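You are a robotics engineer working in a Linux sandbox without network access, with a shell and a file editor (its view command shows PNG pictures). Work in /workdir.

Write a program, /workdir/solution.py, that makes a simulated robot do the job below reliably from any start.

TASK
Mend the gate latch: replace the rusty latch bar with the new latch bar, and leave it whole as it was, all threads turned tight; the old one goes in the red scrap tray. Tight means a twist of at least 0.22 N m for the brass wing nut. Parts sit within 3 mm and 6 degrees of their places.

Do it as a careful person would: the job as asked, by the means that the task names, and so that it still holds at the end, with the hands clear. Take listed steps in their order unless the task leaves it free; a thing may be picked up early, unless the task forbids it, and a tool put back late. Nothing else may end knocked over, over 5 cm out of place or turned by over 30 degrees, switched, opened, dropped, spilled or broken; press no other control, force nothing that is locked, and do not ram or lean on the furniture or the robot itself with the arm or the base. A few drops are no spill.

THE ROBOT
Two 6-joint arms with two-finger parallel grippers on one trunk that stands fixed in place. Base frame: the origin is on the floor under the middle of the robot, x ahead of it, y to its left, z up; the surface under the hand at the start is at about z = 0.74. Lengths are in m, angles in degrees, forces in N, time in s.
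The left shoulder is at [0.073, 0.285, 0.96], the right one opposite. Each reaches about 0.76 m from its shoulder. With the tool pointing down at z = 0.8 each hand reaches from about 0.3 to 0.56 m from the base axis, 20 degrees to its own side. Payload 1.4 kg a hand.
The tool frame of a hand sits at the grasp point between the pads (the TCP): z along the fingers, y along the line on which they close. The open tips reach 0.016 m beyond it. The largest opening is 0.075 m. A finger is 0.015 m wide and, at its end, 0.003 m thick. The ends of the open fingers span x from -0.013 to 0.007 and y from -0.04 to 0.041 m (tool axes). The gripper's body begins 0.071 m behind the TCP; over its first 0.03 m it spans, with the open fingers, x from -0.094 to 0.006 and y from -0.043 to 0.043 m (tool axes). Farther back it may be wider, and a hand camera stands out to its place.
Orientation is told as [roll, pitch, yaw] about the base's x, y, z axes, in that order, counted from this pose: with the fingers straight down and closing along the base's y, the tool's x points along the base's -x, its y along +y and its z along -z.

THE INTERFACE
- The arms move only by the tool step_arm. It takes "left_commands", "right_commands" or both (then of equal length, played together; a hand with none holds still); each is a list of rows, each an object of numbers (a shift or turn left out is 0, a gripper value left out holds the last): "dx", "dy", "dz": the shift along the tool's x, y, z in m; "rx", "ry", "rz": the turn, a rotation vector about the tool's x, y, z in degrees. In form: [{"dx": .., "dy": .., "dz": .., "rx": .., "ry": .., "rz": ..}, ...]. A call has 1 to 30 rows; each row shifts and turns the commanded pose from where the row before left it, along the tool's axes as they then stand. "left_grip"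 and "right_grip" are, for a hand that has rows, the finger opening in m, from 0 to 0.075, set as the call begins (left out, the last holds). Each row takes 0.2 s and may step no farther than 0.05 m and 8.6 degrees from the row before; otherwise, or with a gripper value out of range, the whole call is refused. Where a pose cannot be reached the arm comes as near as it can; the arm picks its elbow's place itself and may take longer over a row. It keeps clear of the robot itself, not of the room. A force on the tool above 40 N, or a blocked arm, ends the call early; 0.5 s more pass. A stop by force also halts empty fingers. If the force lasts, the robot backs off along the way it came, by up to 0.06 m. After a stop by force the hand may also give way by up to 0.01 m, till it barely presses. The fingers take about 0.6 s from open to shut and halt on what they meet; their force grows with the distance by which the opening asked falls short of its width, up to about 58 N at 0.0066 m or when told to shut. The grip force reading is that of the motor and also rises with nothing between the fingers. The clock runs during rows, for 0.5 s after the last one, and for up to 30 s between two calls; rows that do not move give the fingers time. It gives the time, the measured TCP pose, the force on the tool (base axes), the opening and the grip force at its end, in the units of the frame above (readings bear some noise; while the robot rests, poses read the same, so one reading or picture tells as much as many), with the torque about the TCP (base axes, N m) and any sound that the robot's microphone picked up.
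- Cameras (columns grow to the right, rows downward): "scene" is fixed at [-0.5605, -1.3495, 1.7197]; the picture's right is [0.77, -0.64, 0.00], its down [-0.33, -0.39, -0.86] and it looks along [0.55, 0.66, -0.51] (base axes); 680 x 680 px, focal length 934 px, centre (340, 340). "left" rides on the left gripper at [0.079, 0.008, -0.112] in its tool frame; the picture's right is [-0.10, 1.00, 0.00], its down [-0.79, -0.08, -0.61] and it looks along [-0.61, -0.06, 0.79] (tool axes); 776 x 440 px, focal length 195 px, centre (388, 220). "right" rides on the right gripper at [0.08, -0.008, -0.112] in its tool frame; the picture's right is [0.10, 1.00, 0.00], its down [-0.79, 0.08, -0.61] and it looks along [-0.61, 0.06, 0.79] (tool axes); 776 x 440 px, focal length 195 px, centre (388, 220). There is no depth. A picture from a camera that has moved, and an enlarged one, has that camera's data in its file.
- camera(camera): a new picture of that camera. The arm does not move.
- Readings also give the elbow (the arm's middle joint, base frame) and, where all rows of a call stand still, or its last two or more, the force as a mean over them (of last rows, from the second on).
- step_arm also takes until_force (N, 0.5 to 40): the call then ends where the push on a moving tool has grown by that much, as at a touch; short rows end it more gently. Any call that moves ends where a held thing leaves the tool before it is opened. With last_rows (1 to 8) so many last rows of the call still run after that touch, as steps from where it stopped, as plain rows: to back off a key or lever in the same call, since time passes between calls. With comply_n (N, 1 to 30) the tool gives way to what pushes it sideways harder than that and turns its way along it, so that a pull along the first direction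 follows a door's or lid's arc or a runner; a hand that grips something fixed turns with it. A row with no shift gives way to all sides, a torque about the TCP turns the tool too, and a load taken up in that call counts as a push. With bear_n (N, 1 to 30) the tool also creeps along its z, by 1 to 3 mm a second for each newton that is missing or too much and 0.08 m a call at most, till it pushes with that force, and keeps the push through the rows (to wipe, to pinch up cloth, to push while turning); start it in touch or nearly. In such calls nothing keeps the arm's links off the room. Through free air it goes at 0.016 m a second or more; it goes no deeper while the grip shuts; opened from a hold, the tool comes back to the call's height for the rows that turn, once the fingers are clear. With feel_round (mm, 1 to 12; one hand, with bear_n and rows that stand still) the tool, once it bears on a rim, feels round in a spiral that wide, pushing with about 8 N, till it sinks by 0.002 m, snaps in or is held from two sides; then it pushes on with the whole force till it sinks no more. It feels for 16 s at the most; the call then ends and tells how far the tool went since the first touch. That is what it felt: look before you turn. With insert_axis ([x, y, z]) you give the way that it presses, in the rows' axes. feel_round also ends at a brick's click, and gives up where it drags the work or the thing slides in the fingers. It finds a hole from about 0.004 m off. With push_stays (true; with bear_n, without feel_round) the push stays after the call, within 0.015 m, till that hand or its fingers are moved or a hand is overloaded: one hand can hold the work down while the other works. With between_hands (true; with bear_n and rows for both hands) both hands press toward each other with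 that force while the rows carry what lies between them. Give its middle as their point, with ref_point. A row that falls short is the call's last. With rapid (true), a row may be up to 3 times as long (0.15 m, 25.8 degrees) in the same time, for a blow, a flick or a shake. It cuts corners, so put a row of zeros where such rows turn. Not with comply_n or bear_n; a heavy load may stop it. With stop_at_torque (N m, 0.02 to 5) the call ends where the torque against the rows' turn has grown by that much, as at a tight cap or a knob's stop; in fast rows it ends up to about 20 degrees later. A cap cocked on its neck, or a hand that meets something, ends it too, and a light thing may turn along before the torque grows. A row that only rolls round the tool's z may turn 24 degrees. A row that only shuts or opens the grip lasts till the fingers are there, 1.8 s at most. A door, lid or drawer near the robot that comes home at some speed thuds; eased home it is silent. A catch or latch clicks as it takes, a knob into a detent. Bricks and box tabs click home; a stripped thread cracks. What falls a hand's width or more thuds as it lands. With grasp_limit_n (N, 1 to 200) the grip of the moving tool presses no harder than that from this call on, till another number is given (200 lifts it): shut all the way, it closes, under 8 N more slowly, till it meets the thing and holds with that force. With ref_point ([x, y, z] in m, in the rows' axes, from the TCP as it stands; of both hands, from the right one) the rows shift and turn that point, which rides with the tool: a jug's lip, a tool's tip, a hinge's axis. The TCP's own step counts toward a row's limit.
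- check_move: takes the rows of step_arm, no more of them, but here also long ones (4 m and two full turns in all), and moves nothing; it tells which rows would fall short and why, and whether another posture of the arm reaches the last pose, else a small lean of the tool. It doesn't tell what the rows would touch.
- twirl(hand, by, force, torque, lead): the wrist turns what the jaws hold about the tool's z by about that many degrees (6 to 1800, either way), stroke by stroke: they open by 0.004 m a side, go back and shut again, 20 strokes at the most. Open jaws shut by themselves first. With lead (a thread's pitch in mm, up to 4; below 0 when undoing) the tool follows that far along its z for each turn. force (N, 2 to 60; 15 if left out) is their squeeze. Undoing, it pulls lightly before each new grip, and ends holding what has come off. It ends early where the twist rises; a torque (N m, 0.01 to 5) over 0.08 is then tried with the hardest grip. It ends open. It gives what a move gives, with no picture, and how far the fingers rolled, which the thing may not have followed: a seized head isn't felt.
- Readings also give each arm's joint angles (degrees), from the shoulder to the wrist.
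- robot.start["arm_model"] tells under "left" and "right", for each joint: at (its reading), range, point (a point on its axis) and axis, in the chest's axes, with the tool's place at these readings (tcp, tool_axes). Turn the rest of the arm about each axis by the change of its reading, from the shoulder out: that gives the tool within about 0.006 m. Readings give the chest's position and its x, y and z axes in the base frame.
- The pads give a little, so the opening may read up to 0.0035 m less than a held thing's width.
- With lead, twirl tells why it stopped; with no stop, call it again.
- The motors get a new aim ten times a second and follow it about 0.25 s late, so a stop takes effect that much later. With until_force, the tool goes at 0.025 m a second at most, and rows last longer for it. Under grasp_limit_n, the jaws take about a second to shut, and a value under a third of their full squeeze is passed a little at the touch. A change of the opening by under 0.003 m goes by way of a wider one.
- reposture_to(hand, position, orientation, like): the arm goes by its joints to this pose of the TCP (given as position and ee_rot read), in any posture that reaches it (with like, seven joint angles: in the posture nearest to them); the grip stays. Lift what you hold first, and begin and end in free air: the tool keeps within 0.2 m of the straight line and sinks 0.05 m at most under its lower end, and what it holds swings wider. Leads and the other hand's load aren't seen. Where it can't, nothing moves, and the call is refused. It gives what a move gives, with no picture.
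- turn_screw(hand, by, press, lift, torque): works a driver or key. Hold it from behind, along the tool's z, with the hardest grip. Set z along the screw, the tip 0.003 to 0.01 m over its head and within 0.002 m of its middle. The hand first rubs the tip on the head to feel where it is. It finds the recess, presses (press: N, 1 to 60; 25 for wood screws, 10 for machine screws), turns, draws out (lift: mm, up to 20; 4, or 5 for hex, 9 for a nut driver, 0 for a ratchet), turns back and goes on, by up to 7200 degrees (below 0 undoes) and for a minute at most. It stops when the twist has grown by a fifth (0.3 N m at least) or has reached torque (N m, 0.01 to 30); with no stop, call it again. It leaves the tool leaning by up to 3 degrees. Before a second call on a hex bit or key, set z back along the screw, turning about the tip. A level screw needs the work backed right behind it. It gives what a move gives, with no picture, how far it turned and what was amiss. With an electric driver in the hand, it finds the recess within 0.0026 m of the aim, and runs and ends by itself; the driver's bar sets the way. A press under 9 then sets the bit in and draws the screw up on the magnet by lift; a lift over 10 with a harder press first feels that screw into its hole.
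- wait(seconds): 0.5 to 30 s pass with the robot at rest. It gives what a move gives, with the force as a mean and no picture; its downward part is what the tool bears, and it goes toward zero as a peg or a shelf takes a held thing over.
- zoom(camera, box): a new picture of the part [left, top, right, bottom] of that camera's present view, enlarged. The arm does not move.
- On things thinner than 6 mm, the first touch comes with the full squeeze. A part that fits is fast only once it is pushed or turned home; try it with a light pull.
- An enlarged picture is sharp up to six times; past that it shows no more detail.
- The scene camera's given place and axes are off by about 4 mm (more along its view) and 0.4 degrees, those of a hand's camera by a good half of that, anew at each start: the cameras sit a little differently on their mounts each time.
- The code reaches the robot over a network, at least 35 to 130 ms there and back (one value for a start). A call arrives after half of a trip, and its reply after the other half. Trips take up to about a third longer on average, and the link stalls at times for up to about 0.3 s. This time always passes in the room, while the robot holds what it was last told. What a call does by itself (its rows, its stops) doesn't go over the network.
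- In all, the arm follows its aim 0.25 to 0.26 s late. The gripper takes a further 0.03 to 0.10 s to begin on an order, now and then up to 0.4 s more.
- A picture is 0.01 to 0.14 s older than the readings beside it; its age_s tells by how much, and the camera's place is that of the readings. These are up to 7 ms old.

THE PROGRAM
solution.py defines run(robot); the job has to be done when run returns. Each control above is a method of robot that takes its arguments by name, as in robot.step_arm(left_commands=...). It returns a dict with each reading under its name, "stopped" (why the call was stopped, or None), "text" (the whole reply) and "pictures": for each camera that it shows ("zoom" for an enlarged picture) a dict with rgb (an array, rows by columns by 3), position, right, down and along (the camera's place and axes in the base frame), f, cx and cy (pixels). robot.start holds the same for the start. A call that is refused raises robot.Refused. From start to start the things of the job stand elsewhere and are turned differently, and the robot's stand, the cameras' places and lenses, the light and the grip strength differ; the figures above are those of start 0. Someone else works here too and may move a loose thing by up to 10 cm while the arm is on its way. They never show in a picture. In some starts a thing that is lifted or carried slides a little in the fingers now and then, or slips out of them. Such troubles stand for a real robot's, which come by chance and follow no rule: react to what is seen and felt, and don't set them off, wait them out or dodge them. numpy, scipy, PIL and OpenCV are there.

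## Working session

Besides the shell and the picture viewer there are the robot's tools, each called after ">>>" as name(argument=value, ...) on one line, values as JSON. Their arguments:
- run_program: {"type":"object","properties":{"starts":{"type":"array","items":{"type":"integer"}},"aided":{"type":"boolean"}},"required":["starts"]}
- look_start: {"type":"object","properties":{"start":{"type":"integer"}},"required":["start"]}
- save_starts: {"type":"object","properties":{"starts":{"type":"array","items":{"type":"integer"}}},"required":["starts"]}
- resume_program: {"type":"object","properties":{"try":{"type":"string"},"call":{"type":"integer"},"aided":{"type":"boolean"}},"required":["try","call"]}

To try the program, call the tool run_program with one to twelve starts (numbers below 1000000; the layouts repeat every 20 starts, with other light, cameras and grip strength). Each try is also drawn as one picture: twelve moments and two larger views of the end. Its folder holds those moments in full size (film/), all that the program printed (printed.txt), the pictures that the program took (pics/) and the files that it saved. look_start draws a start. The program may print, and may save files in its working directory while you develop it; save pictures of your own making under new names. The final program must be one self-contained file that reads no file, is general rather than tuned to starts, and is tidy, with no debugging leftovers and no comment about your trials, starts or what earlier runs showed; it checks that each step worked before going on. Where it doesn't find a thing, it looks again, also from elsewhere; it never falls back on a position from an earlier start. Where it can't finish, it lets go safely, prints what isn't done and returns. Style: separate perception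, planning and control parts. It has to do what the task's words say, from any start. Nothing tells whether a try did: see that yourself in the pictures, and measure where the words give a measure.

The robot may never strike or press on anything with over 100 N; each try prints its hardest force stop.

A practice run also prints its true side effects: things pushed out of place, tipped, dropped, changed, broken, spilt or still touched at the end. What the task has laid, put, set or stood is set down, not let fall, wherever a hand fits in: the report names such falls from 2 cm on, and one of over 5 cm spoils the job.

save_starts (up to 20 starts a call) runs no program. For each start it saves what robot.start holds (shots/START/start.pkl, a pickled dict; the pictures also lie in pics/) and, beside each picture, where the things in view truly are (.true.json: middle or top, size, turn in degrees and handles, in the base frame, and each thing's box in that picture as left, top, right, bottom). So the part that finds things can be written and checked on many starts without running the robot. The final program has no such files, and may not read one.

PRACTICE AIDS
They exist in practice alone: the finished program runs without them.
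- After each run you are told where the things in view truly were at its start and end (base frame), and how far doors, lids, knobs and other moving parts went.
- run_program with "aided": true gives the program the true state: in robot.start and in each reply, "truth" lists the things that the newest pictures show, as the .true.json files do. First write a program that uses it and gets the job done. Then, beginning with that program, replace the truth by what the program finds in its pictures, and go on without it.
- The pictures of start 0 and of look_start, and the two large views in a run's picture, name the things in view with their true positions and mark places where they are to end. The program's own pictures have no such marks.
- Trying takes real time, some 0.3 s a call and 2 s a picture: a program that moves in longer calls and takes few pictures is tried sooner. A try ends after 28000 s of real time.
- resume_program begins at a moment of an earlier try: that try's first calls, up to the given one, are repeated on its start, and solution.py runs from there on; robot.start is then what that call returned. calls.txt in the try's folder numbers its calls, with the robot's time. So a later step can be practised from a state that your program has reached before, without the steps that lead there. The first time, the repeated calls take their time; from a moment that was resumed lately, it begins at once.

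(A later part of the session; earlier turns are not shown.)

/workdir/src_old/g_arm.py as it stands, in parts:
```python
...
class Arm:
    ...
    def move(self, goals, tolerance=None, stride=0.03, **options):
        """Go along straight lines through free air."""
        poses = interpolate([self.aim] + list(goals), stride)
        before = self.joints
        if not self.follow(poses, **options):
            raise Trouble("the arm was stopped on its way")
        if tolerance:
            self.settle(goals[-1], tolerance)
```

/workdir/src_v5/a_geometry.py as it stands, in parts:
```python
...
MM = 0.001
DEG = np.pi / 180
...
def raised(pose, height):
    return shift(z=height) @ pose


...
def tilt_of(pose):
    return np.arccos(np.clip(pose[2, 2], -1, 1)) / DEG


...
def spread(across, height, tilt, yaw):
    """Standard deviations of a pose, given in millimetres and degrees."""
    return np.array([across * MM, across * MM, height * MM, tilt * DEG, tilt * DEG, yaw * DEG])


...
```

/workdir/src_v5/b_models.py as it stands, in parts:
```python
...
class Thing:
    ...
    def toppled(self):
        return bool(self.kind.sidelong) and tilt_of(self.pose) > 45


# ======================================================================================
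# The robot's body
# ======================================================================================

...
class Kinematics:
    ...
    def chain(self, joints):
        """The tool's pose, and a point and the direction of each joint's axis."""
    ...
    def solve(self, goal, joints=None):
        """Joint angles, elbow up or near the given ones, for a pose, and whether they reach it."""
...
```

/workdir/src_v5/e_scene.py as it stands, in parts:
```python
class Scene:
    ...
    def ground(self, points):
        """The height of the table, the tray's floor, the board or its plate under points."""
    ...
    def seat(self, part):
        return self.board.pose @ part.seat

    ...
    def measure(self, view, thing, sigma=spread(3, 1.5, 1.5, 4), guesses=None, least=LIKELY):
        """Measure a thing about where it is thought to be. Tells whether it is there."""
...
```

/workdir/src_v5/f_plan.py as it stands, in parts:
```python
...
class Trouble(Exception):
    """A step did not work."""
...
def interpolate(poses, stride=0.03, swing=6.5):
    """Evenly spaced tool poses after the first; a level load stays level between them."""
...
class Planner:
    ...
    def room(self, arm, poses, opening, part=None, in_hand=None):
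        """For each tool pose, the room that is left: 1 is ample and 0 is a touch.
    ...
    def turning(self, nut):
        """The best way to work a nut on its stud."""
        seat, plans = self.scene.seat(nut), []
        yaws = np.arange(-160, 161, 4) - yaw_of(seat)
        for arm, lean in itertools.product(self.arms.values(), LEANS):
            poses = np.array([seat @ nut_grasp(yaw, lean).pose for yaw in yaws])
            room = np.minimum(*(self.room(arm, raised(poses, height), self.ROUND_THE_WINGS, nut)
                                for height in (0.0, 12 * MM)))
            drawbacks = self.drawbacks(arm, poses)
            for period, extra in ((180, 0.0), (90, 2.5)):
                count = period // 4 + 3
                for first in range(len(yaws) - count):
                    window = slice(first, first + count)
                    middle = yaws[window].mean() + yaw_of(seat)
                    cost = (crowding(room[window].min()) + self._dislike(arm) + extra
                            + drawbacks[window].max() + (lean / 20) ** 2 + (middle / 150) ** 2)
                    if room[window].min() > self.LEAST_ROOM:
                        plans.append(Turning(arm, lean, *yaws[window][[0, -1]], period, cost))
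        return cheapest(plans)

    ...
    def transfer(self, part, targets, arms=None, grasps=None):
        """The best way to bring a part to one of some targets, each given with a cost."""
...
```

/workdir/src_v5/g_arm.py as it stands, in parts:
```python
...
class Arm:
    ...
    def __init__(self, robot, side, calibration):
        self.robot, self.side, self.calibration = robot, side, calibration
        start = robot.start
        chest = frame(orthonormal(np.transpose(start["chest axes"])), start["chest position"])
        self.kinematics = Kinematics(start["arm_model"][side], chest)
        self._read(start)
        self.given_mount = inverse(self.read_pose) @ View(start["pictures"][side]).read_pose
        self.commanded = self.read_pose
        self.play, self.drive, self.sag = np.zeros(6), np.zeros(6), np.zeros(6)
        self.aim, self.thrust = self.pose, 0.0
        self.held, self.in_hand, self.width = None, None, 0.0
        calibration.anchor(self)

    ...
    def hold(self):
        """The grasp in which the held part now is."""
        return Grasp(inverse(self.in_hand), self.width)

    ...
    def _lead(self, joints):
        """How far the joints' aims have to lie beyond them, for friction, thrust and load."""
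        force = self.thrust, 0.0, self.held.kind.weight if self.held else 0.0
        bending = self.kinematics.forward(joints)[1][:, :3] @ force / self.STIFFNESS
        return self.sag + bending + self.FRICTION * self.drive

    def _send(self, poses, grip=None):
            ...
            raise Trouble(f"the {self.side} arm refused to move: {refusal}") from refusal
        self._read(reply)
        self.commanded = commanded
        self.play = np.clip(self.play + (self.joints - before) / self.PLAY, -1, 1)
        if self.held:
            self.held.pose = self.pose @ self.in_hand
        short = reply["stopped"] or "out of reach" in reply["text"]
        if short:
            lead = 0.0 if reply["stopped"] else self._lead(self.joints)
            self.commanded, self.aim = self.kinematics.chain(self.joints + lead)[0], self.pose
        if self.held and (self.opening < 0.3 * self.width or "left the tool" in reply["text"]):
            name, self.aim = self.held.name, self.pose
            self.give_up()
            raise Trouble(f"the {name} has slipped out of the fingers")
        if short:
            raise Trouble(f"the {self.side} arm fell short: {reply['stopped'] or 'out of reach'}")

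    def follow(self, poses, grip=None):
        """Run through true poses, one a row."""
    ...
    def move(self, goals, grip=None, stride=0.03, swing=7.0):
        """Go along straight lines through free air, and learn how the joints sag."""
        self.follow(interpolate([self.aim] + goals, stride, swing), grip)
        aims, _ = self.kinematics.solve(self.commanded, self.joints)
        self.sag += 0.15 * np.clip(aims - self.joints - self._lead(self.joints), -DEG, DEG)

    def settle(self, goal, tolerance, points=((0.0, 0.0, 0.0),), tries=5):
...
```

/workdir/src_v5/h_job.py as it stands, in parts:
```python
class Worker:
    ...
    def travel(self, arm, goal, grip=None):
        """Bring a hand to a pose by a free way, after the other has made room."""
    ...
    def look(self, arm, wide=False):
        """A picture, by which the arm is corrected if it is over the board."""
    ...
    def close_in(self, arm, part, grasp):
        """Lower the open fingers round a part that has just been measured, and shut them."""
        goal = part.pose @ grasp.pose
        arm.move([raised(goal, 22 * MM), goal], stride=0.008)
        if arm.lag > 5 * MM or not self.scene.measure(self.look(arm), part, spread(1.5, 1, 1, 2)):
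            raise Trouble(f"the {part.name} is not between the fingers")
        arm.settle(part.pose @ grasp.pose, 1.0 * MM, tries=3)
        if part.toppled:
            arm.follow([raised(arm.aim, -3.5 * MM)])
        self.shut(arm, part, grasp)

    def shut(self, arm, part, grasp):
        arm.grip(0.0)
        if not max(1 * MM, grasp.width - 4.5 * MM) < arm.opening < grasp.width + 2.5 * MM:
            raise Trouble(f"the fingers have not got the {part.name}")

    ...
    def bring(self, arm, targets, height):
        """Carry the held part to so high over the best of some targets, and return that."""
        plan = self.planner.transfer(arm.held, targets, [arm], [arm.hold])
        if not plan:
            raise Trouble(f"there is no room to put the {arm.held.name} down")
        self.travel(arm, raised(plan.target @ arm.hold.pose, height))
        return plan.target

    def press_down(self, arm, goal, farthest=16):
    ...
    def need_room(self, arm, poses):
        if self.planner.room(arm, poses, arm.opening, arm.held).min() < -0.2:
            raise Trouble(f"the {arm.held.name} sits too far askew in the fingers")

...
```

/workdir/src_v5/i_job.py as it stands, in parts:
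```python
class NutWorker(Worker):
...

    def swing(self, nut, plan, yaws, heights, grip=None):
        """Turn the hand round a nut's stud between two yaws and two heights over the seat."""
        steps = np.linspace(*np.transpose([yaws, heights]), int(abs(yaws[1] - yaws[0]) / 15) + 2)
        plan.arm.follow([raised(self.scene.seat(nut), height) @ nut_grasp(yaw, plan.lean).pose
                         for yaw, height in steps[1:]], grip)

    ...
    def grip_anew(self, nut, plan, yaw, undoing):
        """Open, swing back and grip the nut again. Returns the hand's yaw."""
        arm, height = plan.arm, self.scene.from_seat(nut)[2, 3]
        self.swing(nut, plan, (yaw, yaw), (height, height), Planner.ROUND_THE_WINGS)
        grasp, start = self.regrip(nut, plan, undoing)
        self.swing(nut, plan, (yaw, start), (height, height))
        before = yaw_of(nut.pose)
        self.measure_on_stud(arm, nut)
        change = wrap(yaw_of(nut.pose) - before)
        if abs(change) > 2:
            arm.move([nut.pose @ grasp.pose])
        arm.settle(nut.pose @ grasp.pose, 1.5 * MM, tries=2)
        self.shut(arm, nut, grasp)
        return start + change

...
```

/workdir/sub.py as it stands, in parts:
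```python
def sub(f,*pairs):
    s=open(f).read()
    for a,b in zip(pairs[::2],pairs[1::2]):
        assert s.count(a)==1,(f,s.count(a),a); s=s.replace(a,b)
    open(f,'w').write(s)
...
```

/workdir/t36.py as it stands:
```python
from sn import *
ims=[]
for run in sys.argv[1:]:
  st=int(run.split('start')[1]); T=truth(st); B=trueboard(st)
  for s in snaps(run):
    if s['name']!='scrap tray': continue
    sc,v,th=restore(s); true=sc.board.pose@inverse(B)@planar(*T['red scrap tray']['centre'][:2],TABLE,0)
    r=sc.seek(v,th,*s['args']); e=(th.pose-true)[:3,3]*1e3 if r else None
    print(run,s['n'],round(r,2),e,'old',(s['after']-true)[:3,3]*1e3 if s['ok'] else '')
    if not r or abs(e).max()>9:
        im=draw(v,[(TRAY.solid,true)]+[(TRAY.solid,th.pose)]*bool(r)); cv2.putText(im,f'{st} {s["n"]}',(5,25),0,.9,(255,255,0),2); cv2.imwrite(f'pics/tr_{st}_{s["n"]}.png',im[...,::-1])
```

```bash
cd /workdir; grep -B12 "left the tool" runs/009_start1/trace.txt | grep -E "==|--" | tail -3; cat > e.py <<'EOF'
from sub import *
sub('src/b_models.py',
"""        return bool(self.kind.sidelong) and tilt_of(self.pose) > 45
""","""        return bool(self.kind.sidelong) and tilt_of(self.pose) > 45

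    @property
    def lies_flat(self):
        return self.toppled or self.kind.solid.high[2] < 10 * MM
""")
sub('src/f_plan.py',"for height in (0.0, 12 * MM)))","for height in (0.0, 13 * MM)))")
sub('src/g_arm.py',
"""        self.commanded = self.read_pose
        self.play, self.drive, self.sag = np.zeros(6), np.zeros(6), np.zeros(6)
""","""        self.commanded, self.adrift = self.read_pose, False
        self.play, self.drive = np.zeros(6), np.zeros(6)
        self.sag, self.friction = np.zeros(6), self.FRICTION
""",
"self.sag + bending + self.FRICTION * self.drive","self.sag + bending + self.friction * self.drive",
"""            lead = 0.0 if reply["stopped"] else self._lead(self.joints)
            self.commanded, self.aim = self.kinematics.chain(self.joints + lead)[0], self.pose
""","""            self.aim, self.adrift = self.pose, not reply["stopped"]
            lead = self._lead(self.joints) if self.adrift else 0.0
            self.commanded = self.kinematics.chain(self.joints + lead)[0]
""",
"""        \"\"\"Go along straight lines through free air, and learn how the joints sag.\"\"\"
        self.follow(interpolate([self.aim] + goals, stride, swing), grip)
        aims, _ = self.kinematics.solve(self.commanded, self.joints)
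        self.sag += 0.15 * np.clip(aims - self.joints - self._lead(self.joints), -DEG, DEG)
""","""        \"\"\"Go along straight lines through free air.\"\"\"
        self.follow(interpolate([self.aim] + goals, stride, swing), grip)
        self.learn()

    def learn(self):
        \"\"\"With the hand in free air, learn how the joints sag and stick.

        After a move that was out of reach, learn instead what aim the robot has taken.\"\"\"
        expected = self.joints + self._lead(self.joints)
        if self.adrift:
            self.commanded, self.adrift = self.kinematics.chain(expected)[0], False
        aims, _ = self.kinematics.solve(self.commanded, self.joints)
        lesson = 0.1 * np.clip(aims - expected, -DEG, DEG)
        self.sag = self.sag + lesson
        self.friction = np.clip(self.friction + lesson * self.drive,
                                0.6 * self.FRICTION, 1.5 * self.FRICTION)
""")
sub('src/h_job.py',
"""        if arm.lag > 5 * MM or not self.scene.measure(self.look(arm), part, spread(1.5, 1, 1, 2)):
""","""        seen = self.scene.measure(self.look(arm), part, spread(1.5, 1, 1, 2), least=0.6)
        if arm.lag > 5 * MM or not seen:
""",
"""        if part.toppled:
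            arm.follow""","""        if part.lies_flat:
            arm.follow""",
"""        \"\"\"Lower the open fingers round a part that has just been measured, and shut them.\"\"\"""",
"""        \"\"\"Lower the open fingers round a part that has just been measured, and shut them.

        Beside a flat part they go right down to the ground.\"\"\"""",
"""    def shut(self, arm, part, grasp):
""","""    def shut(self, arm, part, grasp):
        if np.linalg.norm((arm.pose - arm.aim)[:2, 3]) > 6 * MM:
            raise Trouble(f"the hand is held up beside the {part.name}")
""",
"""        plan = self.planner.transfer(arm.held, targets, [arm], [arm.hold])
        if not plan:
            raise Trouble(f"there is no room to put the {arm.held.name} down")
        self.travel(arm, raised(plan.target @ arm.hold.pose, height))
        return plan.target
""","""        just_above = [(raised(target, 4 * MM), cost) for target, cost in targets]
        plan = self.planner.transfer(arm.held, just_above, [arm], [arm.hold])
        if not plan:
            raise Trouble(f"there is no room to put the {arm.held.name} down")
        target = raised(plan.target, -4 * MM)
        self.travel(arm, raised(target @ arm.hold.pose, height))
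        return target
""",
"""        if self.planner.room(arm, poses, arm.opening, arm.held).min() < -0.2:""","""        if self.planner.room(arm, poses, arm.opening, arm.held).min() < -0.2:""")
sub('src/i_job.py',
"""    def swing(self, nut, plan, yaws, heights, grip=None):
        \"\"\"Turn the hand round a nut's stud between two yaws and two heights over the seat.\"\"\"
        steps = np.linspace(*np.transpose([yaws, heights]), int(abs(yaws[1] - yaws[0]) / 15) + 2)
""","""    def swing(self, nut, plan, yaws, heights, grip=None, arch=0.0):
        \"\"\"Turn the hand round a nut's stud between two yaws and two heights over the seat.\"\"\"
        steps = np.linspace(*np.transpose([yaws, heights]), int(abs(yaws[1] - yaws[0]) / 15) + 2)
        steps[:-1, 1] += arch
""",
"""        self.swing(nut, plan, (yaw, start), (height, height))
""","""        self.swing(nut, plan, (yaw, start), (height, height), arch=5 * MM)
        arm.learn()
""")
EOF
python3 e.py && sh go.sh dev.py
```

```text
[388 584s] == thread_on right  
[388 584s] == rest left
0 OK 1140s p174 cpu18 (-0.21, 508) [] {}
010_start25 [-0.1 -2.2 -0.3] 1 1 1 2 1 1 2 S1 2 2 2 1 2 1 2 1
      [-0.3  0.4 -0.1 -0.2  0.1  2.2] [-0.2  0.2  0.2 -1.2 -0.8 -0.5]
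010_start30 13 0.98 [-2.1  5.4  0. ] old [ 6.8  6.6 -9.7]
```

```bash
cd /workdir; grep -B22 "left the tool" runs/009_start1/trace.txt | grep -E "measure" | tail -1 | cut -c1-100
```

```text
[389 587s] TROUBLE the right arm fell short: stopped in row 9 (right hand): the held thing left the 
```

>>> run_program(starts=[83,87,90,99,57,35,1,104,105,111,113,116], aided=true)

```text
start 83: the program ran to its end; ended at 1159 s after 780 calls; force stops 0; side effects: none; picture: runs/017_start83/film.png
truly, at the start (base frame, m): latch board middle [0.385, -0.007, 0.772], turned -102.0 degrees; new latch bar middle [0.465, -0.319, 0.758], turned 13.0 degrees; iron rosette middle [0.41, 0.115, 0.789], turned -102.0 degrees; guide strap middle [0.374, -0.061, 0.79], turned -12.0 degrees; brass wing nut middle [0.41, 0.115, 0.803], turned -102.0 degrees; brass wing nut middle [0.341, -0.054, 0.805], turned -102.0 degrees; brass wing nut middle [0.408, -0.068, 0.805], turned -102.0 degrees; rusty latch bar middle [0.387, 0.002, 0.795], turned -102.0 degrees; red scrap tray top [0.39, 0.265, 0.744], turned -90.0 degrees; red scrap tray middle [0.39, 0.265, 0.755], turned -90.0 degrees; beeswax candle middle [0.285, 0.514, 0.783], turned -90.0 degrees; beeswax candle middle [0.285, 0.562, 0.783], turned -90.0 degrees; gate latch leaflet middle [0.557, -0.047, 0.888], turned -90.0 degrees; bench light switch middle [0.604, -0.55, 1.151], turned to 12.0 degrees (shut -12.0, open 12.0); brass spacer middle [0.155, 0.55, 0.757], turned -90.0 degrees; beeswax candle middle [0.285, 0.61, 0.783], turned -90.0 degrees
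truly, at the end (base frame, m): latch board middle [0.384, -0.008, 0.772], turned -102.0 degrees; new latch bar middle [0.386, 0.003, 0.795], turned -102.0 degrees; iron rosette middle [0.41, 0.114, 0.789], turned -101.0 degrees; guide strap middle [0.373, -0.062, 0.79], turned -11.0 degrees; brass wing nut middle [0.409, 0.115, 0.803], turned -43.0 degrees; brass wing nut middle [0.34, -0.055, 0.805], turned -57.0 degrees; brass wing nut middle [0.407, -0.068, 0.805], turned -58.0 degrees; rusty latch bar middle [0.391, 0.265, 0.762], turned -180.0 degrees; red scrap tray top [0.39, 0.265, 0.744], turned -90.0 degrees; red scrap tray middle [0.39, 0.265, 0.755], turned -90.0 degrees; beeswax candle middle [0.285, 0.514, 0.783], turned -90.0 degrees; beeswax candle middle [0.285, 0.562, 0.783], turned -90.0 degrees; brass spacer middle [0.155, 0.55, 0.757], turned -90.0 degrees; beeswax candle middle [0.285, 0.61, 0.783], turned -90.0 degrees; brass candle cup middle [0.078, 0.55, 0.757], turned -90.0 degrees; brass candle cup middle [0.01, 0.515, 0.757], turned -90.0 degrees
truly, parts that move: bench light switch turns from -12 (shut) to 12 (open) degrees: 12 at the start, 12 to 12 on the way, 12 at the end
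Setback: the rosette has slipped out of the fingers.
The gate latch is mended.
[400] !!stopped in row 1 (left hand): the held thing left 
calls 780 pics 178 clock 1159.2 cpu 82

start 87: the program ran to its end; ended at 1129 s after 785 calls; force stops 0; side effects: none; picture: runs/017_start87/film.png
truly, at the start (base frame, m): latch board middle [0.393, -0.145, 0.772], turned -110.0 degrees; new latch bar middle [0.408, -0.476, 0.758], turned -20.0 degrees; iron rosette middle [0.437, -0.028, 0.789], turned -110.0 degrees; guide strap middle [0.374, -0.197, 0.79], turned -20.0 degrees; brass wing nut middle [0.437, -0.028, 0.803], turned -110.0 degrees; brass wing nut middle [0.342, -0.185, 0.805], turned -110.0 degrees; brass wing nut middle [0.406, -0.209, 0.805], turned -110.0 degrees; rusty latch bar middle [0.397, -0.136, 0.795], turned -110.0 degrees; red scrap tray top [0.44, 0.115, 0.744], turned -90.0 degrees; red scrap tray middle [0.44, 0.115, 0.755], turned -90.0 degrees; gate latch leaflet middle [0.609, -0.182, 0.888], turned -89.0 degrees; beeswax candle middle [0.335, 0.364, 0.783], turned -90.0 degrees; beeswax candle middle [0.335, 0.412, 0.783], turned -90.0 degrees; brass spacer middle [0.205, 0.4, 0.757], turned -90.0 degrees; beeswax candle middle [0.335, 0.46, 0.783], turned -90.0 degrees
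truly, at the end (base frame, m): latch board middle [0.393, -0.145, 0.772], turned -111.0 degrees; new latch bar middle [0.396, -0.136, 0.795], turned -111.0 degrees; iron rosette middle [0.438, -0.028, 0.789], turned -111.0 degrees; guide strap middle [0.372, -0.196, 0.79], turned -21.0 degrees; brass wing nut middle [0.437, -0.028, 0.803], turned -13.0 degrees; brass wing nut middle [0.341, -0.184, 0.805], turned -27.0 degrees; brass wing nut middle [0.405, -0.208, 0.805], turned 43.0 degrees; rusty latch bar middle [0.439, 0.113, 0.762], turned -180.0 degrees; red scrap tray top [0.44, 0.115, 0.744], turned -90.0 degrees; red scrap tray middle [0.44, 0.115, 0.755], turned -90.0 degrees
The gate latch is mended.

calls 785 pics 176 clock 1129.0 cpu 66

start 90: the program ran to its end; ended at 1290 s after 929 calls; force stops 0; side effects: none; picture: runs/017_start90/film.png
truly, at the start (base frame, m): latch board middle [0.241, -0.116, 0.772], turned -112.0 degrees; new latch bar middle [0.314, -0.42, 0.758], turned -37.0 degrees; iron rosette middle [0.287, 0.001, 0.789], turned -112.0 degrees; guide strap middle [0.221, -0.167, 0.79], turned -22.0 degrees; brass wing nut middle [0.287, 0.001, 0.803], turned -112.0 degrees; brass wing nut middle [0.189, -0.154, 0.805], turned -112.0 degrees; brass wing nut middle [0.252, -0.179, 0.805], turned -112.0 degrees; rusty latch bar middle [0.245, -0.106, 0.795], turned -112.0 degrees; red scrap tray top [0.29, 0.215, 0.744], turned -90.0 degrees; gate latch leaflet middle [0.467, -0.081, 0.888], turned -85.0 degrees; red scrap tray middle [0.29, 0.215, 0.755], turned -90.0 degrees; beeswax candle middle [0.185, 0.464, 0.783], turned -90.0 degrees
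truly, at the end (base frame, m): latch board middle [0.255, -0.117, 0.772], turned -113.0 degrees; new latch bar middle [0.259, -0.107, 0.795], turned -113.0 degrees; iron rosette middle [0.303, -0.002, 0.789], turned -113.0 degrees; guide strap middle [0.233, -0.166, 0.79], turned -23.0 degrees; brass wing nut middle [0.303, -0.002, 0.803], turned -95.0 degrees; brass wing nut middle [0.202, -0.154, 0.805], turned -75.0 degrees; brass wing nut middle [0.265, -0.181, 0.805], turned -19.0 degrees; rusty latch bar middle [0.298, 0.215, 0.762], turned 180.0 degrees; red scrap tray top [0.29, 0.215, 0.744], turned -90.0 degrees; red scrap tray middle [0.29, 0.215, 0.755], turned -90.0 degrees; beeswax candle middle [0.185, 0.464, 0.783], turned -90.0 degrees; beeswax candle middle [0.185, 0.512, 0.783], turned -90.0 degrees; beeswax candle middle [0.185, 0.56, 0.783], turned -90.0 degrees; beeswax candle middle [0.185, 0.608, 0.783], turned -90.0 degrees
Setback: the rosette has slipped out of the fingers.
The gate latch is mended.
[479] !!stopped in row 9 (right hand): the held thing left
calls 929 pics 207 clock 1290.2 cpu 95

start 99: the program ran to its end; ended at 1475 s after 940 calls; force stops 0; side effects: none; picture: runs/017_start99/film.png
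truly, at the start (base frame, m): latch board middle [0.352, -0.045, 0.772], turned -79.0 degrees; new latch bar middle [0.338, -0.357, 0.758], turned -11.0 degrees; iron rosette middle [0.328, 0.077, 0.789], turned -79.0 degrees; guide strap middle [0.363, -0.099, 0.79], turned 11.0 degrees; brass wing nut middle [0.328, 0.077, 0.803], turned -79.0 degrees; brass wing nut middle [0.329, -0.106, 0.805], turned -79.0 degrees; brass wing nut middle [0.396, -0.093, 0.805], turned -79.0 degrees; rusty latch bar middle [0.35, -0.035, 0.795], turned -79.0 degrees; red scrap tray top [0.34, 0.215, 0.744], turned -90.0 degrees; gate latch leaflet middle [0.528, -0.088, 0.888], turned -89.0 degrees; red scrap tray middle [0.34, 0.215, 0.755], turned -90.0 degrees; beeswax candle middle [0.235, 0.464, 0.783], turned -90.0 degrees; beeswax candle middle [0.235, 0.512, 0.783], turned -90.0 degrees
truly, at the end (base frame, m): latch board middle [0.35, -0.045, 0.772], turned -79.0 degrees; new latch bar middle [0.349, -0.036, 0.795], turned -79.0 degrees; iron rosette middle [0.326, 0.077, 0.789], turned -79.0 degrees; guide strap middle [0.361, -0.1, 0.79], turned 11.0 degrees; brass wing nut middle [0.326, 0.077, 0.803], turned 11.0 degrees; brass wing nut middle [0.327, -0.106, 0.805], turned -16.0 degrees; brass wing nut middle [0.394, -0.093, 0.805], turned -12.0 degrees; rusty latch bar middle [0.336, 0.202, 0.762], turned 180.0 degrees; red scrap tray top [0.34, 0.215, 0.744], turned -90.0 degrees; red scrap tray middle [0.34, 0.215, 0.755], turned -90.0 degrees; beeswax candle middle [0.235, 0.512, 0.783], turned -90.0 degrees; beeswax candle middle [0.235, 0.56, 0.783], turned -90.0 degrees; beeswax candle middle [0.235, 0.608, 0.783], turned -90.0 degrees; beeswax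 candle middle [0.235, 0.656, 0.783], turned -90.0 degrees
Setback: the strap has slipped out of the fingers.
Setback: the rusty bar has slipped out of the fingers.
Setback: no arm has room to take the rusty bar.
Setback: the rusty bar is not where it was.
Setback: the left arm fell short: out of reach.
Setback: the rusty bar is not between the fingers.
Setback: the rusty bar is not where it was.
Setback: the rusty bar is not between the fingers.
Setback: the pivot wing nut is not where it was.
The gate latch is mended.
[292] !!stopped in row 10 (right hand): the held thing lef [351] !!stopped in row 11 (left hand): the held thing left [374] !!left hand out of reach, approached as far as the a
calls 940 pics 220 clock 1474.7 cpu 214

start 57: the program ran to its end; ended at 1115 s after 781 calls; force stops 0; side effects: none; picture: runs/017_start57/film.png
truly, at the start (base frame, m): latch board middle [0.408, -0.137, 0.772], turned -82.0 degrees; new latch bar middle [0.404, -0.405, 0.758], turned 23.0 degrees; iron rosette middle [0.39, -0.013, 0.789], turned -82.0 degrees; guide strap middle [0.415, -0.192, 0.79], turned 8.0 degrees; brass wing nut middle [0.39, -0.013, 0.803], turned -82.0 degrees; brass wing nut middle [0.382, -0.196, 0.805], turned -82.0 degrees; brass wing nut middle [0.449, -0.187, 0.805], turned -82.0 degrees; rusty latch bar middle [0.406, -0.127, 0.795], turned -82.0 degrees; red scrap tray top [0.44, 0.115, 0.744], turned -90.0 degrees; red scrap tray middle [0.44, 0.115, 0.755], turned -90.0 degrees; gate latch leaflet middle [0.625, -0.198, 0.888], turned -89.0 degrees; beeswax candle middle [0.335, 0.364, 0.783], turned -90.0 degrees; beeswax candle middle [0.335, 0.412, 0.783], turned -90.0 degrees; brass spacer middle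 [0.205, 0.4, 0.757], turned -90.0 degrees; beeswax candle middle [0.335, 0.46, 0.783], turned -90.0 degrees; beeswax candle middle [0.335, 0.508, 0.783], turned -90.0 degrees
truly, at the end (base frame, m): latch board middle [0.407, -0.137, 0.772], turned -82.0 degrees; new latch bar middle [0.406, -0.127, 0.795], turned -82.0 degrees; iron rosette middle [0.391, -0.014, 0.789], turned -82.0 degrees; guide strap middle [0.416, -0.192, 0.79], turned 8.0 degrees; brass wing nut middle [0.39, -0.014, 0.803], turned -16.0 degrees; brass wing nut middle [0.381, -0.196, 0.805], turned -33.0 degrees; brass wing nut middle [0.448, -0.187, 0.805], turned -125.0 degrees; rusty latch bar middle [0.439, 0.115, 0.762], turned 0.0 degrees; red scrap tray top [0.44, 0.115, 0.744], turned -90.0 degrees; beeswax candle middle [0.335, 0.364, 0.783], turned -90.0 degrees; beeswax candle middle [0.335, 0.412, 0.783], turned -90.0 degrees; brass spacer middle [0.205, 0.4, 0.757], turned -90.0 degrees; beeswax candle middle [0.335, 0.46, 0.783], turned -90.0 degrees; brass candle cup middle [0.128, 0.4, 0.757], turned -90.0 degrees; iron ball middle [0.205, 0.485, 0.76], turned -90.0 degrees; beeswax candle middle [0.335, 0.508, 0.783], turned -90.0 degrees
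The gate latch is mended.

calls 781 pics 177 clock 1115.3 cpu 76

start 35: the program ran to its end; ended at 1095 s after 753 calls; force stops 0; side effects: none; picture: runs/017_start35/film.png
truly, at the start (base frame, m): latch board middle [0.271, -0.155, 0.772], turned -108.0 degrees; new latch bar middle [0.309, -0.512, 0.758], turned -25.0 degrees; iron rosette middle [0.309, -0.035, 0.789], turned -108.0 degrees; guide strap middle [0.255, -0.207, 0.79], turned -18.0 degrees; brass wing nut middle [0.309, -0.035, 0.803], turned -108.0 degrees; brass wing nut middle [0.222, -0.197, 0.805], turned -108.0 degrees; brass wing nut middle [0.287, -0.217, 0.805], turned -108.0 degrees; rusty latch bar middle [0.274, -0.145, 0.795], turned -108.0 degrees; red scrap tray top [0.29, 0.115, 0.744], turned -90.0 degrees; gate latch leaflet middle [0.473, -0.198, 0.888], turned -91.0 degrees; red scrap tray middle [0.29, 0.115, 0.755], turned -90.0 degrees; beeswax candle middle [0.185, 0.364, 0.783], turned -90.0 degrees; beeswax candle middle [0.185, 0.412, 0.783], turned -90.0 degrees
truly, at the end (base frame, m): latch board middle [0.272, -0.155, 0.772], turned -108.0 degrees; new latch bar middle [0.275, -0.145, 0.795], turned -108.0 degrees; iron rosette middle [0.31, -0.036, 0.789], turned -108.0 degrees; guide strap middle [0.255, -0.207, 0.79], turned -17.0 degrees; brass wing nut middle [0.31, -0.035, 0.803], turned 174.0 degrees; brass wing nut middle [0.223, -0.197, 0.805], turned -24.0 degrees; brass wing nut middle [0.288, -0.217, 0.805], turned 56.0 degrees; rusty latch bar middle [0.302, 0.117, 0.762], turned 180.0 degrees; red scrap tray top [0.29, 0.115, 0.744], turned -90.0 degrees; beeswax candle middle [0.185, 0.364, 0.783], turned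 -90.0 degrees; red scrap tray middle [0.29, 0.115, 0.755], turned -90.0 degrees; bench light switch middle [0.504, -0.7, 1.151], turned to 12.0 degrees (shut -12.0, open 12.0); brass candle cup middle [-0.09, 0.365, 0.757], turned -90.0 degrees; gate latch leaflet middle [0.473, -0.198, 0.888], turned -91.0 degrees; brass candle cup middle [-0.09, 0.435, 0.757], turned -90.0 degrees; candlestick leaflet middle [0.379, 0.705, 0.873], turned -90.0 degrees
truly, parts that move: bench light switch turns from -12 (shut) to 12 (open) degrees: 12 at the start, 12 to 12 on the way, 12 at the end
The gate latch is mended.

calls 753 pics 177 clock 1094.9 cpu 77

start 1: the program ran to its end; ended at 1140 s after 771 calls; force stops 0; side effects: none; picture: runs/017_start1/film.png
truly, at the start (base frame, m): latch board middle [0.347, -0.125, 0.772], turned -112.0 degrees; new latch bar middle [0.427, -0.416, 0.758], turned 2.0 degrees; iron rosette middle [0.395, -0.01, 0.789], turned -112.0 degrees; guide strap middle [0.327, -0.176, 0.79], turned -22.0 degrees; brass wing nut middle [0.395, -0.01, 0.803], turned -112.0 degrees; brass wing nut middle [0.295, -0.163, 0.805], turned -112.0 degrees; brass wing nut middle [0.358, -0.189, 0.805], turned -112.0 degrees; rusty latch bar middle [0.351, -0.116, 0.795], turned -112.0 degrees; red scrap tray top [0.39, 0.165, 0.744], turned -90.0 degrees; gate latch leaflet middle [0.574, -0.117, 0.888], turned -89.0 degrees; red scrap tray middle [0.39, 0.165, 0.755], turned -90.0 degrees; beeswax candle middle [0.285, 0.414, 0.783], turned -90.0 degrees; beeswax candle middle [0.285, 0.462, 0.783], turned -90.0 degrees
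truly, at the end (base frame, m): latch board middle [0.347, -0.126, 0.772], turned -112.0 degrees; new latch bar middle [0.352, -0.116, 0.795], turned -112.0 degrees; iron rosette middle [0.395, -0.009, 0.789], turned -112.0 degrees; guide strap middle [0.326, -0.177, 0.79], turned -22.0 degrees; brass wing nut middle [0.394, -0.01, 0.803], turned -8.0 degrees; brass wing nut middle [0.295, -0.164, 0.805], turned -19.0 degrees; brass wing nut middle [0.358, -0.189, 0.805], turned -27.0 degrees; rusty latch bar middle [0.388, 0.162, 0.762], turned 179.0 degrees; red scrap tray top [0.39, 0.165, 0.744], turned -90.0 degrees; red scrap tray middle [0.39, 0.165, 0.755], turned -90.0 degrees
Setback: the rosette has shifted in the fingers.
The gate latch is mended.
[306] !!stopped in row 1 (right hand): the held thing left
calls 771 pics 180 clock 1140.2 cpu 78

start 104: the program ran to its end; ended at 1145 s after 742 calls; force stops 0; side effects: none; picture: runs/017_start104/film.png
truly, at the start (base frame, m): latch board middle [0.301, -0.058, 0.772], turned -82.0 degrees; new latch bar middle [0.3, -0.296, 0.758], turned -1.0 degrees; iron rosette middle [0.283, 0.066, 0.789], turned -82.0 degrees; guide strap middle [0.308, -0.113, 0.79], turned 8.0 degrees; brass wing nut middle [0.283, 0.066, 0.803], turned -82.0 degrees; brass wing nut middle [0.275, -0.117, 0.805], turned -82.0 degrees; brass wing nut middle [0.342, -0.108, 0.805], turned -82.0 degrees; rusty latch bar middle [0.299, -0.048, 0.795], turned -82.0 degrees; red scrap tray top [0.34, 0.215, 0.744], turned -90.0 degrees; red scrap tray middle [0.34, 0.215, 0.755], turned -90.0 degrees; gate latch leaflet middle [0.515, -0.101, 0.888], turned -90.0 degrees; beeswax candle middle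 [0.235, 0.464, 0.783], turned -90.0 degrees; beeswax candle middle [0.235, 0.512, 0.783], turned -90.0 degrees; beeswax candle middle [0.235, 0.56, 0.783], turned -90.0 degrees
truly, at the end (base frame, m): latch board middle [0.301, -0.059, 0.772], turned -82.0 degrees; new latch bar middle [0.299, -0.048, 0.795], turned -82.0 degrees; iron rosette middle [0.283, 0.065, 0.789], turned -82.0 degrees; guide strap middle [0.309, -0.113, 0.79], turned 9.0 degrees; brass wing nut middle [0.275, -0.118, 0.805], turned -13.0 degrees; brass wing nut middle [0.342, -0.108, 0.805], turned -16.0 degrees; rusty latch bar middle [0.339, 0.216, 0.762], turned 0.0 degrees; red scrap tray top [0.34, 0.215, 0.744], turned -90.0 degrees; beeswax candle middle [0.235, 0.464, 0.783], turned -90.0 degrees; red scrap tray middle [0.34, 0.215, 0.755], turned -90.0 degrees; beeswax candle middle [0.235, 0.512, 0.783], turned -90.0 degrees; beeswax candle middle [0.235, 0.56, 0.783], turned -90.0 degrees; beeswax candle middle [0.235, 0.608, 0.783], turned -90.0 degrees; iron ball middle [0.105, 0.585, 0.76], turned -90.0 degrees; beeswax candle middle [0.235, 0.656, 0.783], turned -90.0 degrees
The gate latch is mended.

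calls 742 pics 178 clock 1145.4 cpu 72

start 105: the program ran to its end; ended at 1231 s after 886 calls; force stops 0; side effects: none; picture: runs/017_start105/film.png
truly, at the start (base frame, m): latch board middle [0.265, -0.156, 0.772], turned -116.0 degrees; new latch bar middle [0.267, -0.396, 0.758], turned 5.0 degrees; iron rosette middle [0.32, -0.043, 0.789], turned -116.0 degrees; guide strap middle [0.24, -0.205, 0.79], turned -26.0 degrees; brass wing nut middle [0.32, -0.043, 0.803], turned -116.0 degrees; brass wing nut middle [0.21, -0.19, 0.805], turned -116.0 degrees; brass wing nut middle [0.271, -0.22, 0.805], turned -116.0 degrees; rusty latch bar middle [0.269, -0.147, 0.795], turned -116.0 degrees; red scrap tray top [0.29, 0.115, 0.744], turned -90.0 degrees; gate latch leaflet middle [0.474, -0.175, 0.888], turned -90.0 degrees; red scrap tray middle [0.29, 0.115, 0.755], turned -90.0 degrees; beeswax candle middle [0.185, 0.364, 0.783], turned -90.0 degrees; beeswax candle middle [0.185, 0.412, 0.783], turned -90.0 degrees
truly, at the end (base frame, m): latch board middle [0.264, -0.155, 0.772], turned -116.0 degrees; new latch bar middle [0.268, -0.146, 0.795], turned -116.0 degrees; iron rosette middle [0.319, -0.043, 0.789], turned -116.0 degrees; guide strap middle [0.24, -0.205, 0.79], turned -26.0 degrees; brass wing nut middle [0.319, -0.043, 0.803], turned -12.0 degrees; brass wing nut middle [0.21, -0.19, 0.805], turned -75.0 degrees; brass wing nut middle [0.271, -0.22, 0.805], turned -119.0 degrees; rusty latch bar middle [0.297, 0.117, 0.762], turned -180.0 degrees; red scrap tray top [0.29, 0.115, 0.744], turned -90.0 degrees; beeswax candle middle [0.185, 0.364, 0.783], turned -90.0 degrees; beeswax candle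 middle [0.185, 0.412, 0.783], turned -90.0 degrees; beeswax candle middle [0.185, 0.46, 0.783], turned -90.0 degrees; beeswax candle middle [0.185, 0.508, 0.783], turned -90.0 degrees; red scrap tray middle [0.29, 0.115, 0.755], turned -90.0 degrees; beeswax candle middle [0.185, 0.556, 0.783], turned -90.0 degrees; candlestick leaflet middle [0.379, 0.705, 0.873], turned -90.0 degrees
The gate latch is mended.

calls 886 pics 199 clock 1231.1 cpu 85

start 111: the program ran to its end; ended at 1067 s after 746 calls; force stops 0; side effects: none; picture: runs/017_start111/film.png
truly, at the start (base frame, m): latch board middle [0.358, -0.081, 0.772], turned -61.0 degrees; new latch bar middle [0.421, -0.375, 0.758], turned -14.0 degrees; iron rosette middle [0.297, 0.028, 0.789], turned -61.0 degrees; guide strap middle [0.385, -0.129, 0.79], turned 29.0 degrees; brass wing nut middle [0.297, 0.028, 0.803], turned -61.0 degrees; brass wing nut middle [0.355, -0.146, 0.805], turned -61.0 degrees; brass wing nut middle [0.415, -0.112, 0.805], turned -61.0 degrees; rusty latch bar middle [0.353, -0.072, 0.795], turned -61.0 degrees; red scrap tray top [0.39, 0.215, 0.744], turned -90.0 degrees; gate latch leaflet middle [0.581, -0.083, 0.888], turned -92.0 degrees; red scrap tray middle [0.39, 0.215, 0.755], turned -90.0 degrees; beeswax candle middle [0.285, 0.464, 0.783], turned -90.0 degrees
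truly, at the end (base frame, m): latch board middle [0.357, -0.081, 0.772], turned -61.0 degrees; new latch bar middle [0.351, -0.072, 0.795], turned -61.0 degrees; iron rosette middle [0.295, 0.028, 0.789], turned -60.0 degrees; guide strap middle [0.383, -0.129, 0.79], turned 29.0 degrees; brass wing nut middle [0.295, 0.028, 0.803], turned -3.0 degrees; brass wing nut middle [0.354, -0.146, 0.805], turned -108.0 degrees; brass wing nut middle [0.413, -0.112, 0.805], turned -20.0 degrees; rusty latch bar middle [0.391, 0.225, 0.762], turned 0.0 degrees; red scrap tray top [0.39, 0.215, 0.744], turned -90.0 degrees; beeswax candle middle [0.285, 0.464, 0.783], turned -90.0 degrees; beeswax candle middle [0.285, 0.512, 0.783], turned -90.0 degrees; red scrap tray middle [0.39, 0.215, 0.755], turned -90.0 degrees; brass spacer middle [0.155, 0.5, 0.757], turned -90.0 degrees; beeswax candle middle [0.285, 0.56, 0.783], turned -90.0 degrees; beeswax candle middle [0.285, 0.608, 0.783], turned -90.0 degrees; iron ball middle [0.155, 0.585, 0.76], turned -90.0 degrees
Setback: the strap has slipped out of the fingers.
The gate latch is mended.
[286] !!stopped in row 1 (right hand): the held thing left
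calls 746 pics 178 clock 1066.5 cpu 67

start 113: the program ran to its end; ended at 1114 s after 767 calls; force stops 0; side effects: none; picture: runs/017_start113/film.png
truly, at the start (base frame, m): latch board middle [0.43, -0.139, 0.772], turned -92.0 degrees; new latch bar middle [0.404, -0.409, 0.758], turned 0.0 degrees; iron rosette middle [0.435, -0.014, 0.789], turned -92.0 degrees; guide strap middle [0.428, -0.194, 0.79], turned -2.0 degrees; brass wing nut middle [0.435, -0.014, 0.803], turned -92.0 degrees; brass wing nut middle [0.394, -0.193, 0.805], turned -92.0 degrees; brass wing nut middle [0.462, -0.195, 0.805], turned -92.0 degrees; rusty latch bar middle [0.431, -0.129, 0.795], turned -92.0 degrees; red scrap tray top [0.44, 0.165, 0.744], turned -90.0 degrees; gate latch leaflet middle [0.619, -0.127, 0.888], turned -94.0 degrees; red scrap tray middle [0.44, 0.165, 0.755], turned -90.0 degrees; beeswax candle middle [0.335, 0.414, 0.783], turned -90.0 degrees; beeswax candle middle [0.335, 0.462, 0.783], turned -90.0 degrees; brass spacer middle [0.205, 0.45, 0.757], turned -90.0 degrees
truly, at the end (base frame, m): latch board middle [0.428, -0.14, 0.772], turned -92.0 degrees; new latch bar middle [0.429, -0.129, 0.795], turned -92.0 degrees; iron rosette middle [0.432, -0.015, 0.789], turned -92.0 degrees; guide strap middle [0.427, -0.194, 0.79], turned -1.0 degrees; brass wing nut middle [0.432, -0.015, 0.803], turned -4.0 degrees; brass wing nut middle [0.393, -0.193, 0.805], turned -25.0 degrees; brass wing nut middle [0.461, -0.196, 0.805], turned -28.0 degrees; rusty latch bar middle [0.44, 0.166, 0.762], turned 0.0 degrees; red scrap tray top [0.44, 0.165, 0.744], turned -90.0 degrees; beeswax candle middle [0.335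, 0.414, 0.783], turned -90.0 degrees; beeswax candle middle [0.335, 0.462, 0.783], turned -90.0 degrees; brass spacer middle [0.205, 0.45, 0.757], turned -90.0 degrees; beeswax candle middle [0.335, 0.51, 0.783], turned -90.0 degrees; brass candle cup middle [0.128, 0.45, 0.757], turned -90.0 degrees; iron ball middle [0.205, 0.535, 0.76], turned -90.0 degrees; brass candle cup middle [0.06, 0.415, 0.757], turned -90.0 degrees
The gate latch is mended.

calls 767 pics 181 clock 1114.0 cpu 81

start 116: the program ran to its end; ended at 1206 s after 912 calls; force stops 0; side effects: none; picture: runs/017_start116/film.png
truly, at the start (base frame, m): latch board middle [0.253, -0.139, 0.772], turned -74.0 degrees; new latch bar middle [0.316, -0.45, 0.758], turned -7.0 degrees; iron rosette middle [0.22, -0.019, 0.789], turned -74.0 degrees; guide strap middle [0.268, -0.192, 0.79], turned 16.0 degrees; brass wing nut middle [0.22, -0.019, 0.803], turned -74.0 degrees; brass wing nut middle [0.235, -0.201, 0.805], turned -74.0 degrees; brass wing nut middle [0.301, -0.183, 0.805], turned -74.0 degrees; rusty latch bar middle [0.251, -0.129, 0.795], turned -74.0 degrees; red scrap tray top [0.29, 0.115, 0.744], turned -90.0 degrees; gate latch leaflet middle [0.475, -0.182, 0.888], turned -92.0 degrees; red scrap tray middle [0.29, 0.115, 0.755], turned -90.0 degrees; beeswax candle middle [0.185, 0.364, 0.783], turned -90.0 degrees; beeswax candle middle [0.185, 0.412, 0.783], turned -90.0 degrees
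truly, at the end (base frame, m): latch board middle [0.253, -0.139, 0.772], turned -75.0 degrees; new latch bar middle [0.249, -0.129, 0.795], turned -75.0 degrees; iron rosette middle [0.219, -0.018, 0.789], turned -75.0 degrees; guide strap middle [0.267, -0.192, 0.79], turned 15.0 degrees; brass wing nut middle [0.22, -0.018, 0.803], turned -79.0 degrees; brass wing nut middle [0.234, -0.201, 0.805], turned -115.0 degrees; brass wing nut middle [0.3, -0.183, 0.805], turned -24.0 degrees; rusty latch bar middle [0.302, 0.114, 0.762], turned 180.0 degrees; red scrap tray top [0.29, 0.115, 0.744], turned -90.0 degrees; beeswax candle middle [0.185, 0.364, 0.783], turned -90.0 degrees; red scrap tray middle [0.29, 0.115, 0.755], turned -90.0 degrees; bench light switch middle [0.504, -0.7, 1.151], turned to 12.0 degrees (shut -12.0, open 12.0); gate latch leaflet middle [0.475, -0.182, 0.888], turned -92.0 degrees; candlestick leaflet middle [0.379, 0.705, 0.873], turned -90.0 degrees
truly, parts that move: bench light switch turns from -12 (shut) to 12 (open) degrees: 12 at the start, 12 to 12 on the way, 12 at the end
The gate latch is mended.

calls 912 pics 201 clock 1205.6 cpu 80
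```

```bash
cd /workdir && ls && cp -r src src_v6 && wc -l src/*.py && cat go.sh mk.sh tr.sh
```

```text
F.pkl
P1.pkl
ba.py
cal010.pkl
dev.py
e.py
exp0.py
exp1.py
exp2.py
exp3.py
exp4.py
exp5.py
go.sh
mk.sh
mock.py
mont.py
mt.sh
p2.sh
par.sh
pics
pm.py
poses3.pkl
replay.py
runs
shots
sn.py
solution.py
src
src_old
src_v1
src_v2
src_v3
src_v4
src_v5
start0
sub.py
t1.py
t10.py
t11.py
t12.py
t13.py
t14.py
t15.py
t16.py
t17.py
t18.py
t19.py
t2.py
t20.py
t21.py
t22.py
t23.py
t24.py
t25.py
t26.py
t27.py
t28.py
t3.py
t30.py
t31.py
t32.py
t33.py
t34.py
t35.py
t36.py
t37.py
t38.py
t39.py
t4.py
t40.py
t41.py
t42.py
t43.py
t44.py
t45.py
t46.py
t47.py
t48.py
t49.py
t5.py
t50.py
t51.py
t52.py
t53.py
t54.py
t55.py
t56.py
t57.py
t6.py
t7.py
t8.py
t9.py
tab.py
tr.sh
util.py
   225 src/a_geometry.py
   309 src/b_models.py
   244 src/c_fit.py
   108 src/d_scene.py
   312 src/e_scene.py
   372 src/f_plan.py
   175 src/g_arm.py
   263 src/h_job.py
   338 src/i_job.py
  2346 total
# build with extras and smoke-test that very build
cd /workdir; sh mk.sh "$@" && python3 mock.py 0 && python3 t24.py 30 010_start25 && python3 t36.py 010_start30
cd /workdir; (for f in src/*.py "$@"; do cat $f; echo; echo; done) > solution.py; python3 -c "import solution"
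# tr.sh RUN_START FROM TO [grep-v]
awk -v a=$2 -v b=$3 '{n=substr($1,2)+0} n>=a && n<=b' runs/$1/trace.txt | grep -vE "${4:-^$}" | tr -s ' ' | sed 's/\[ /[/g; s/ \]/]/g'
```

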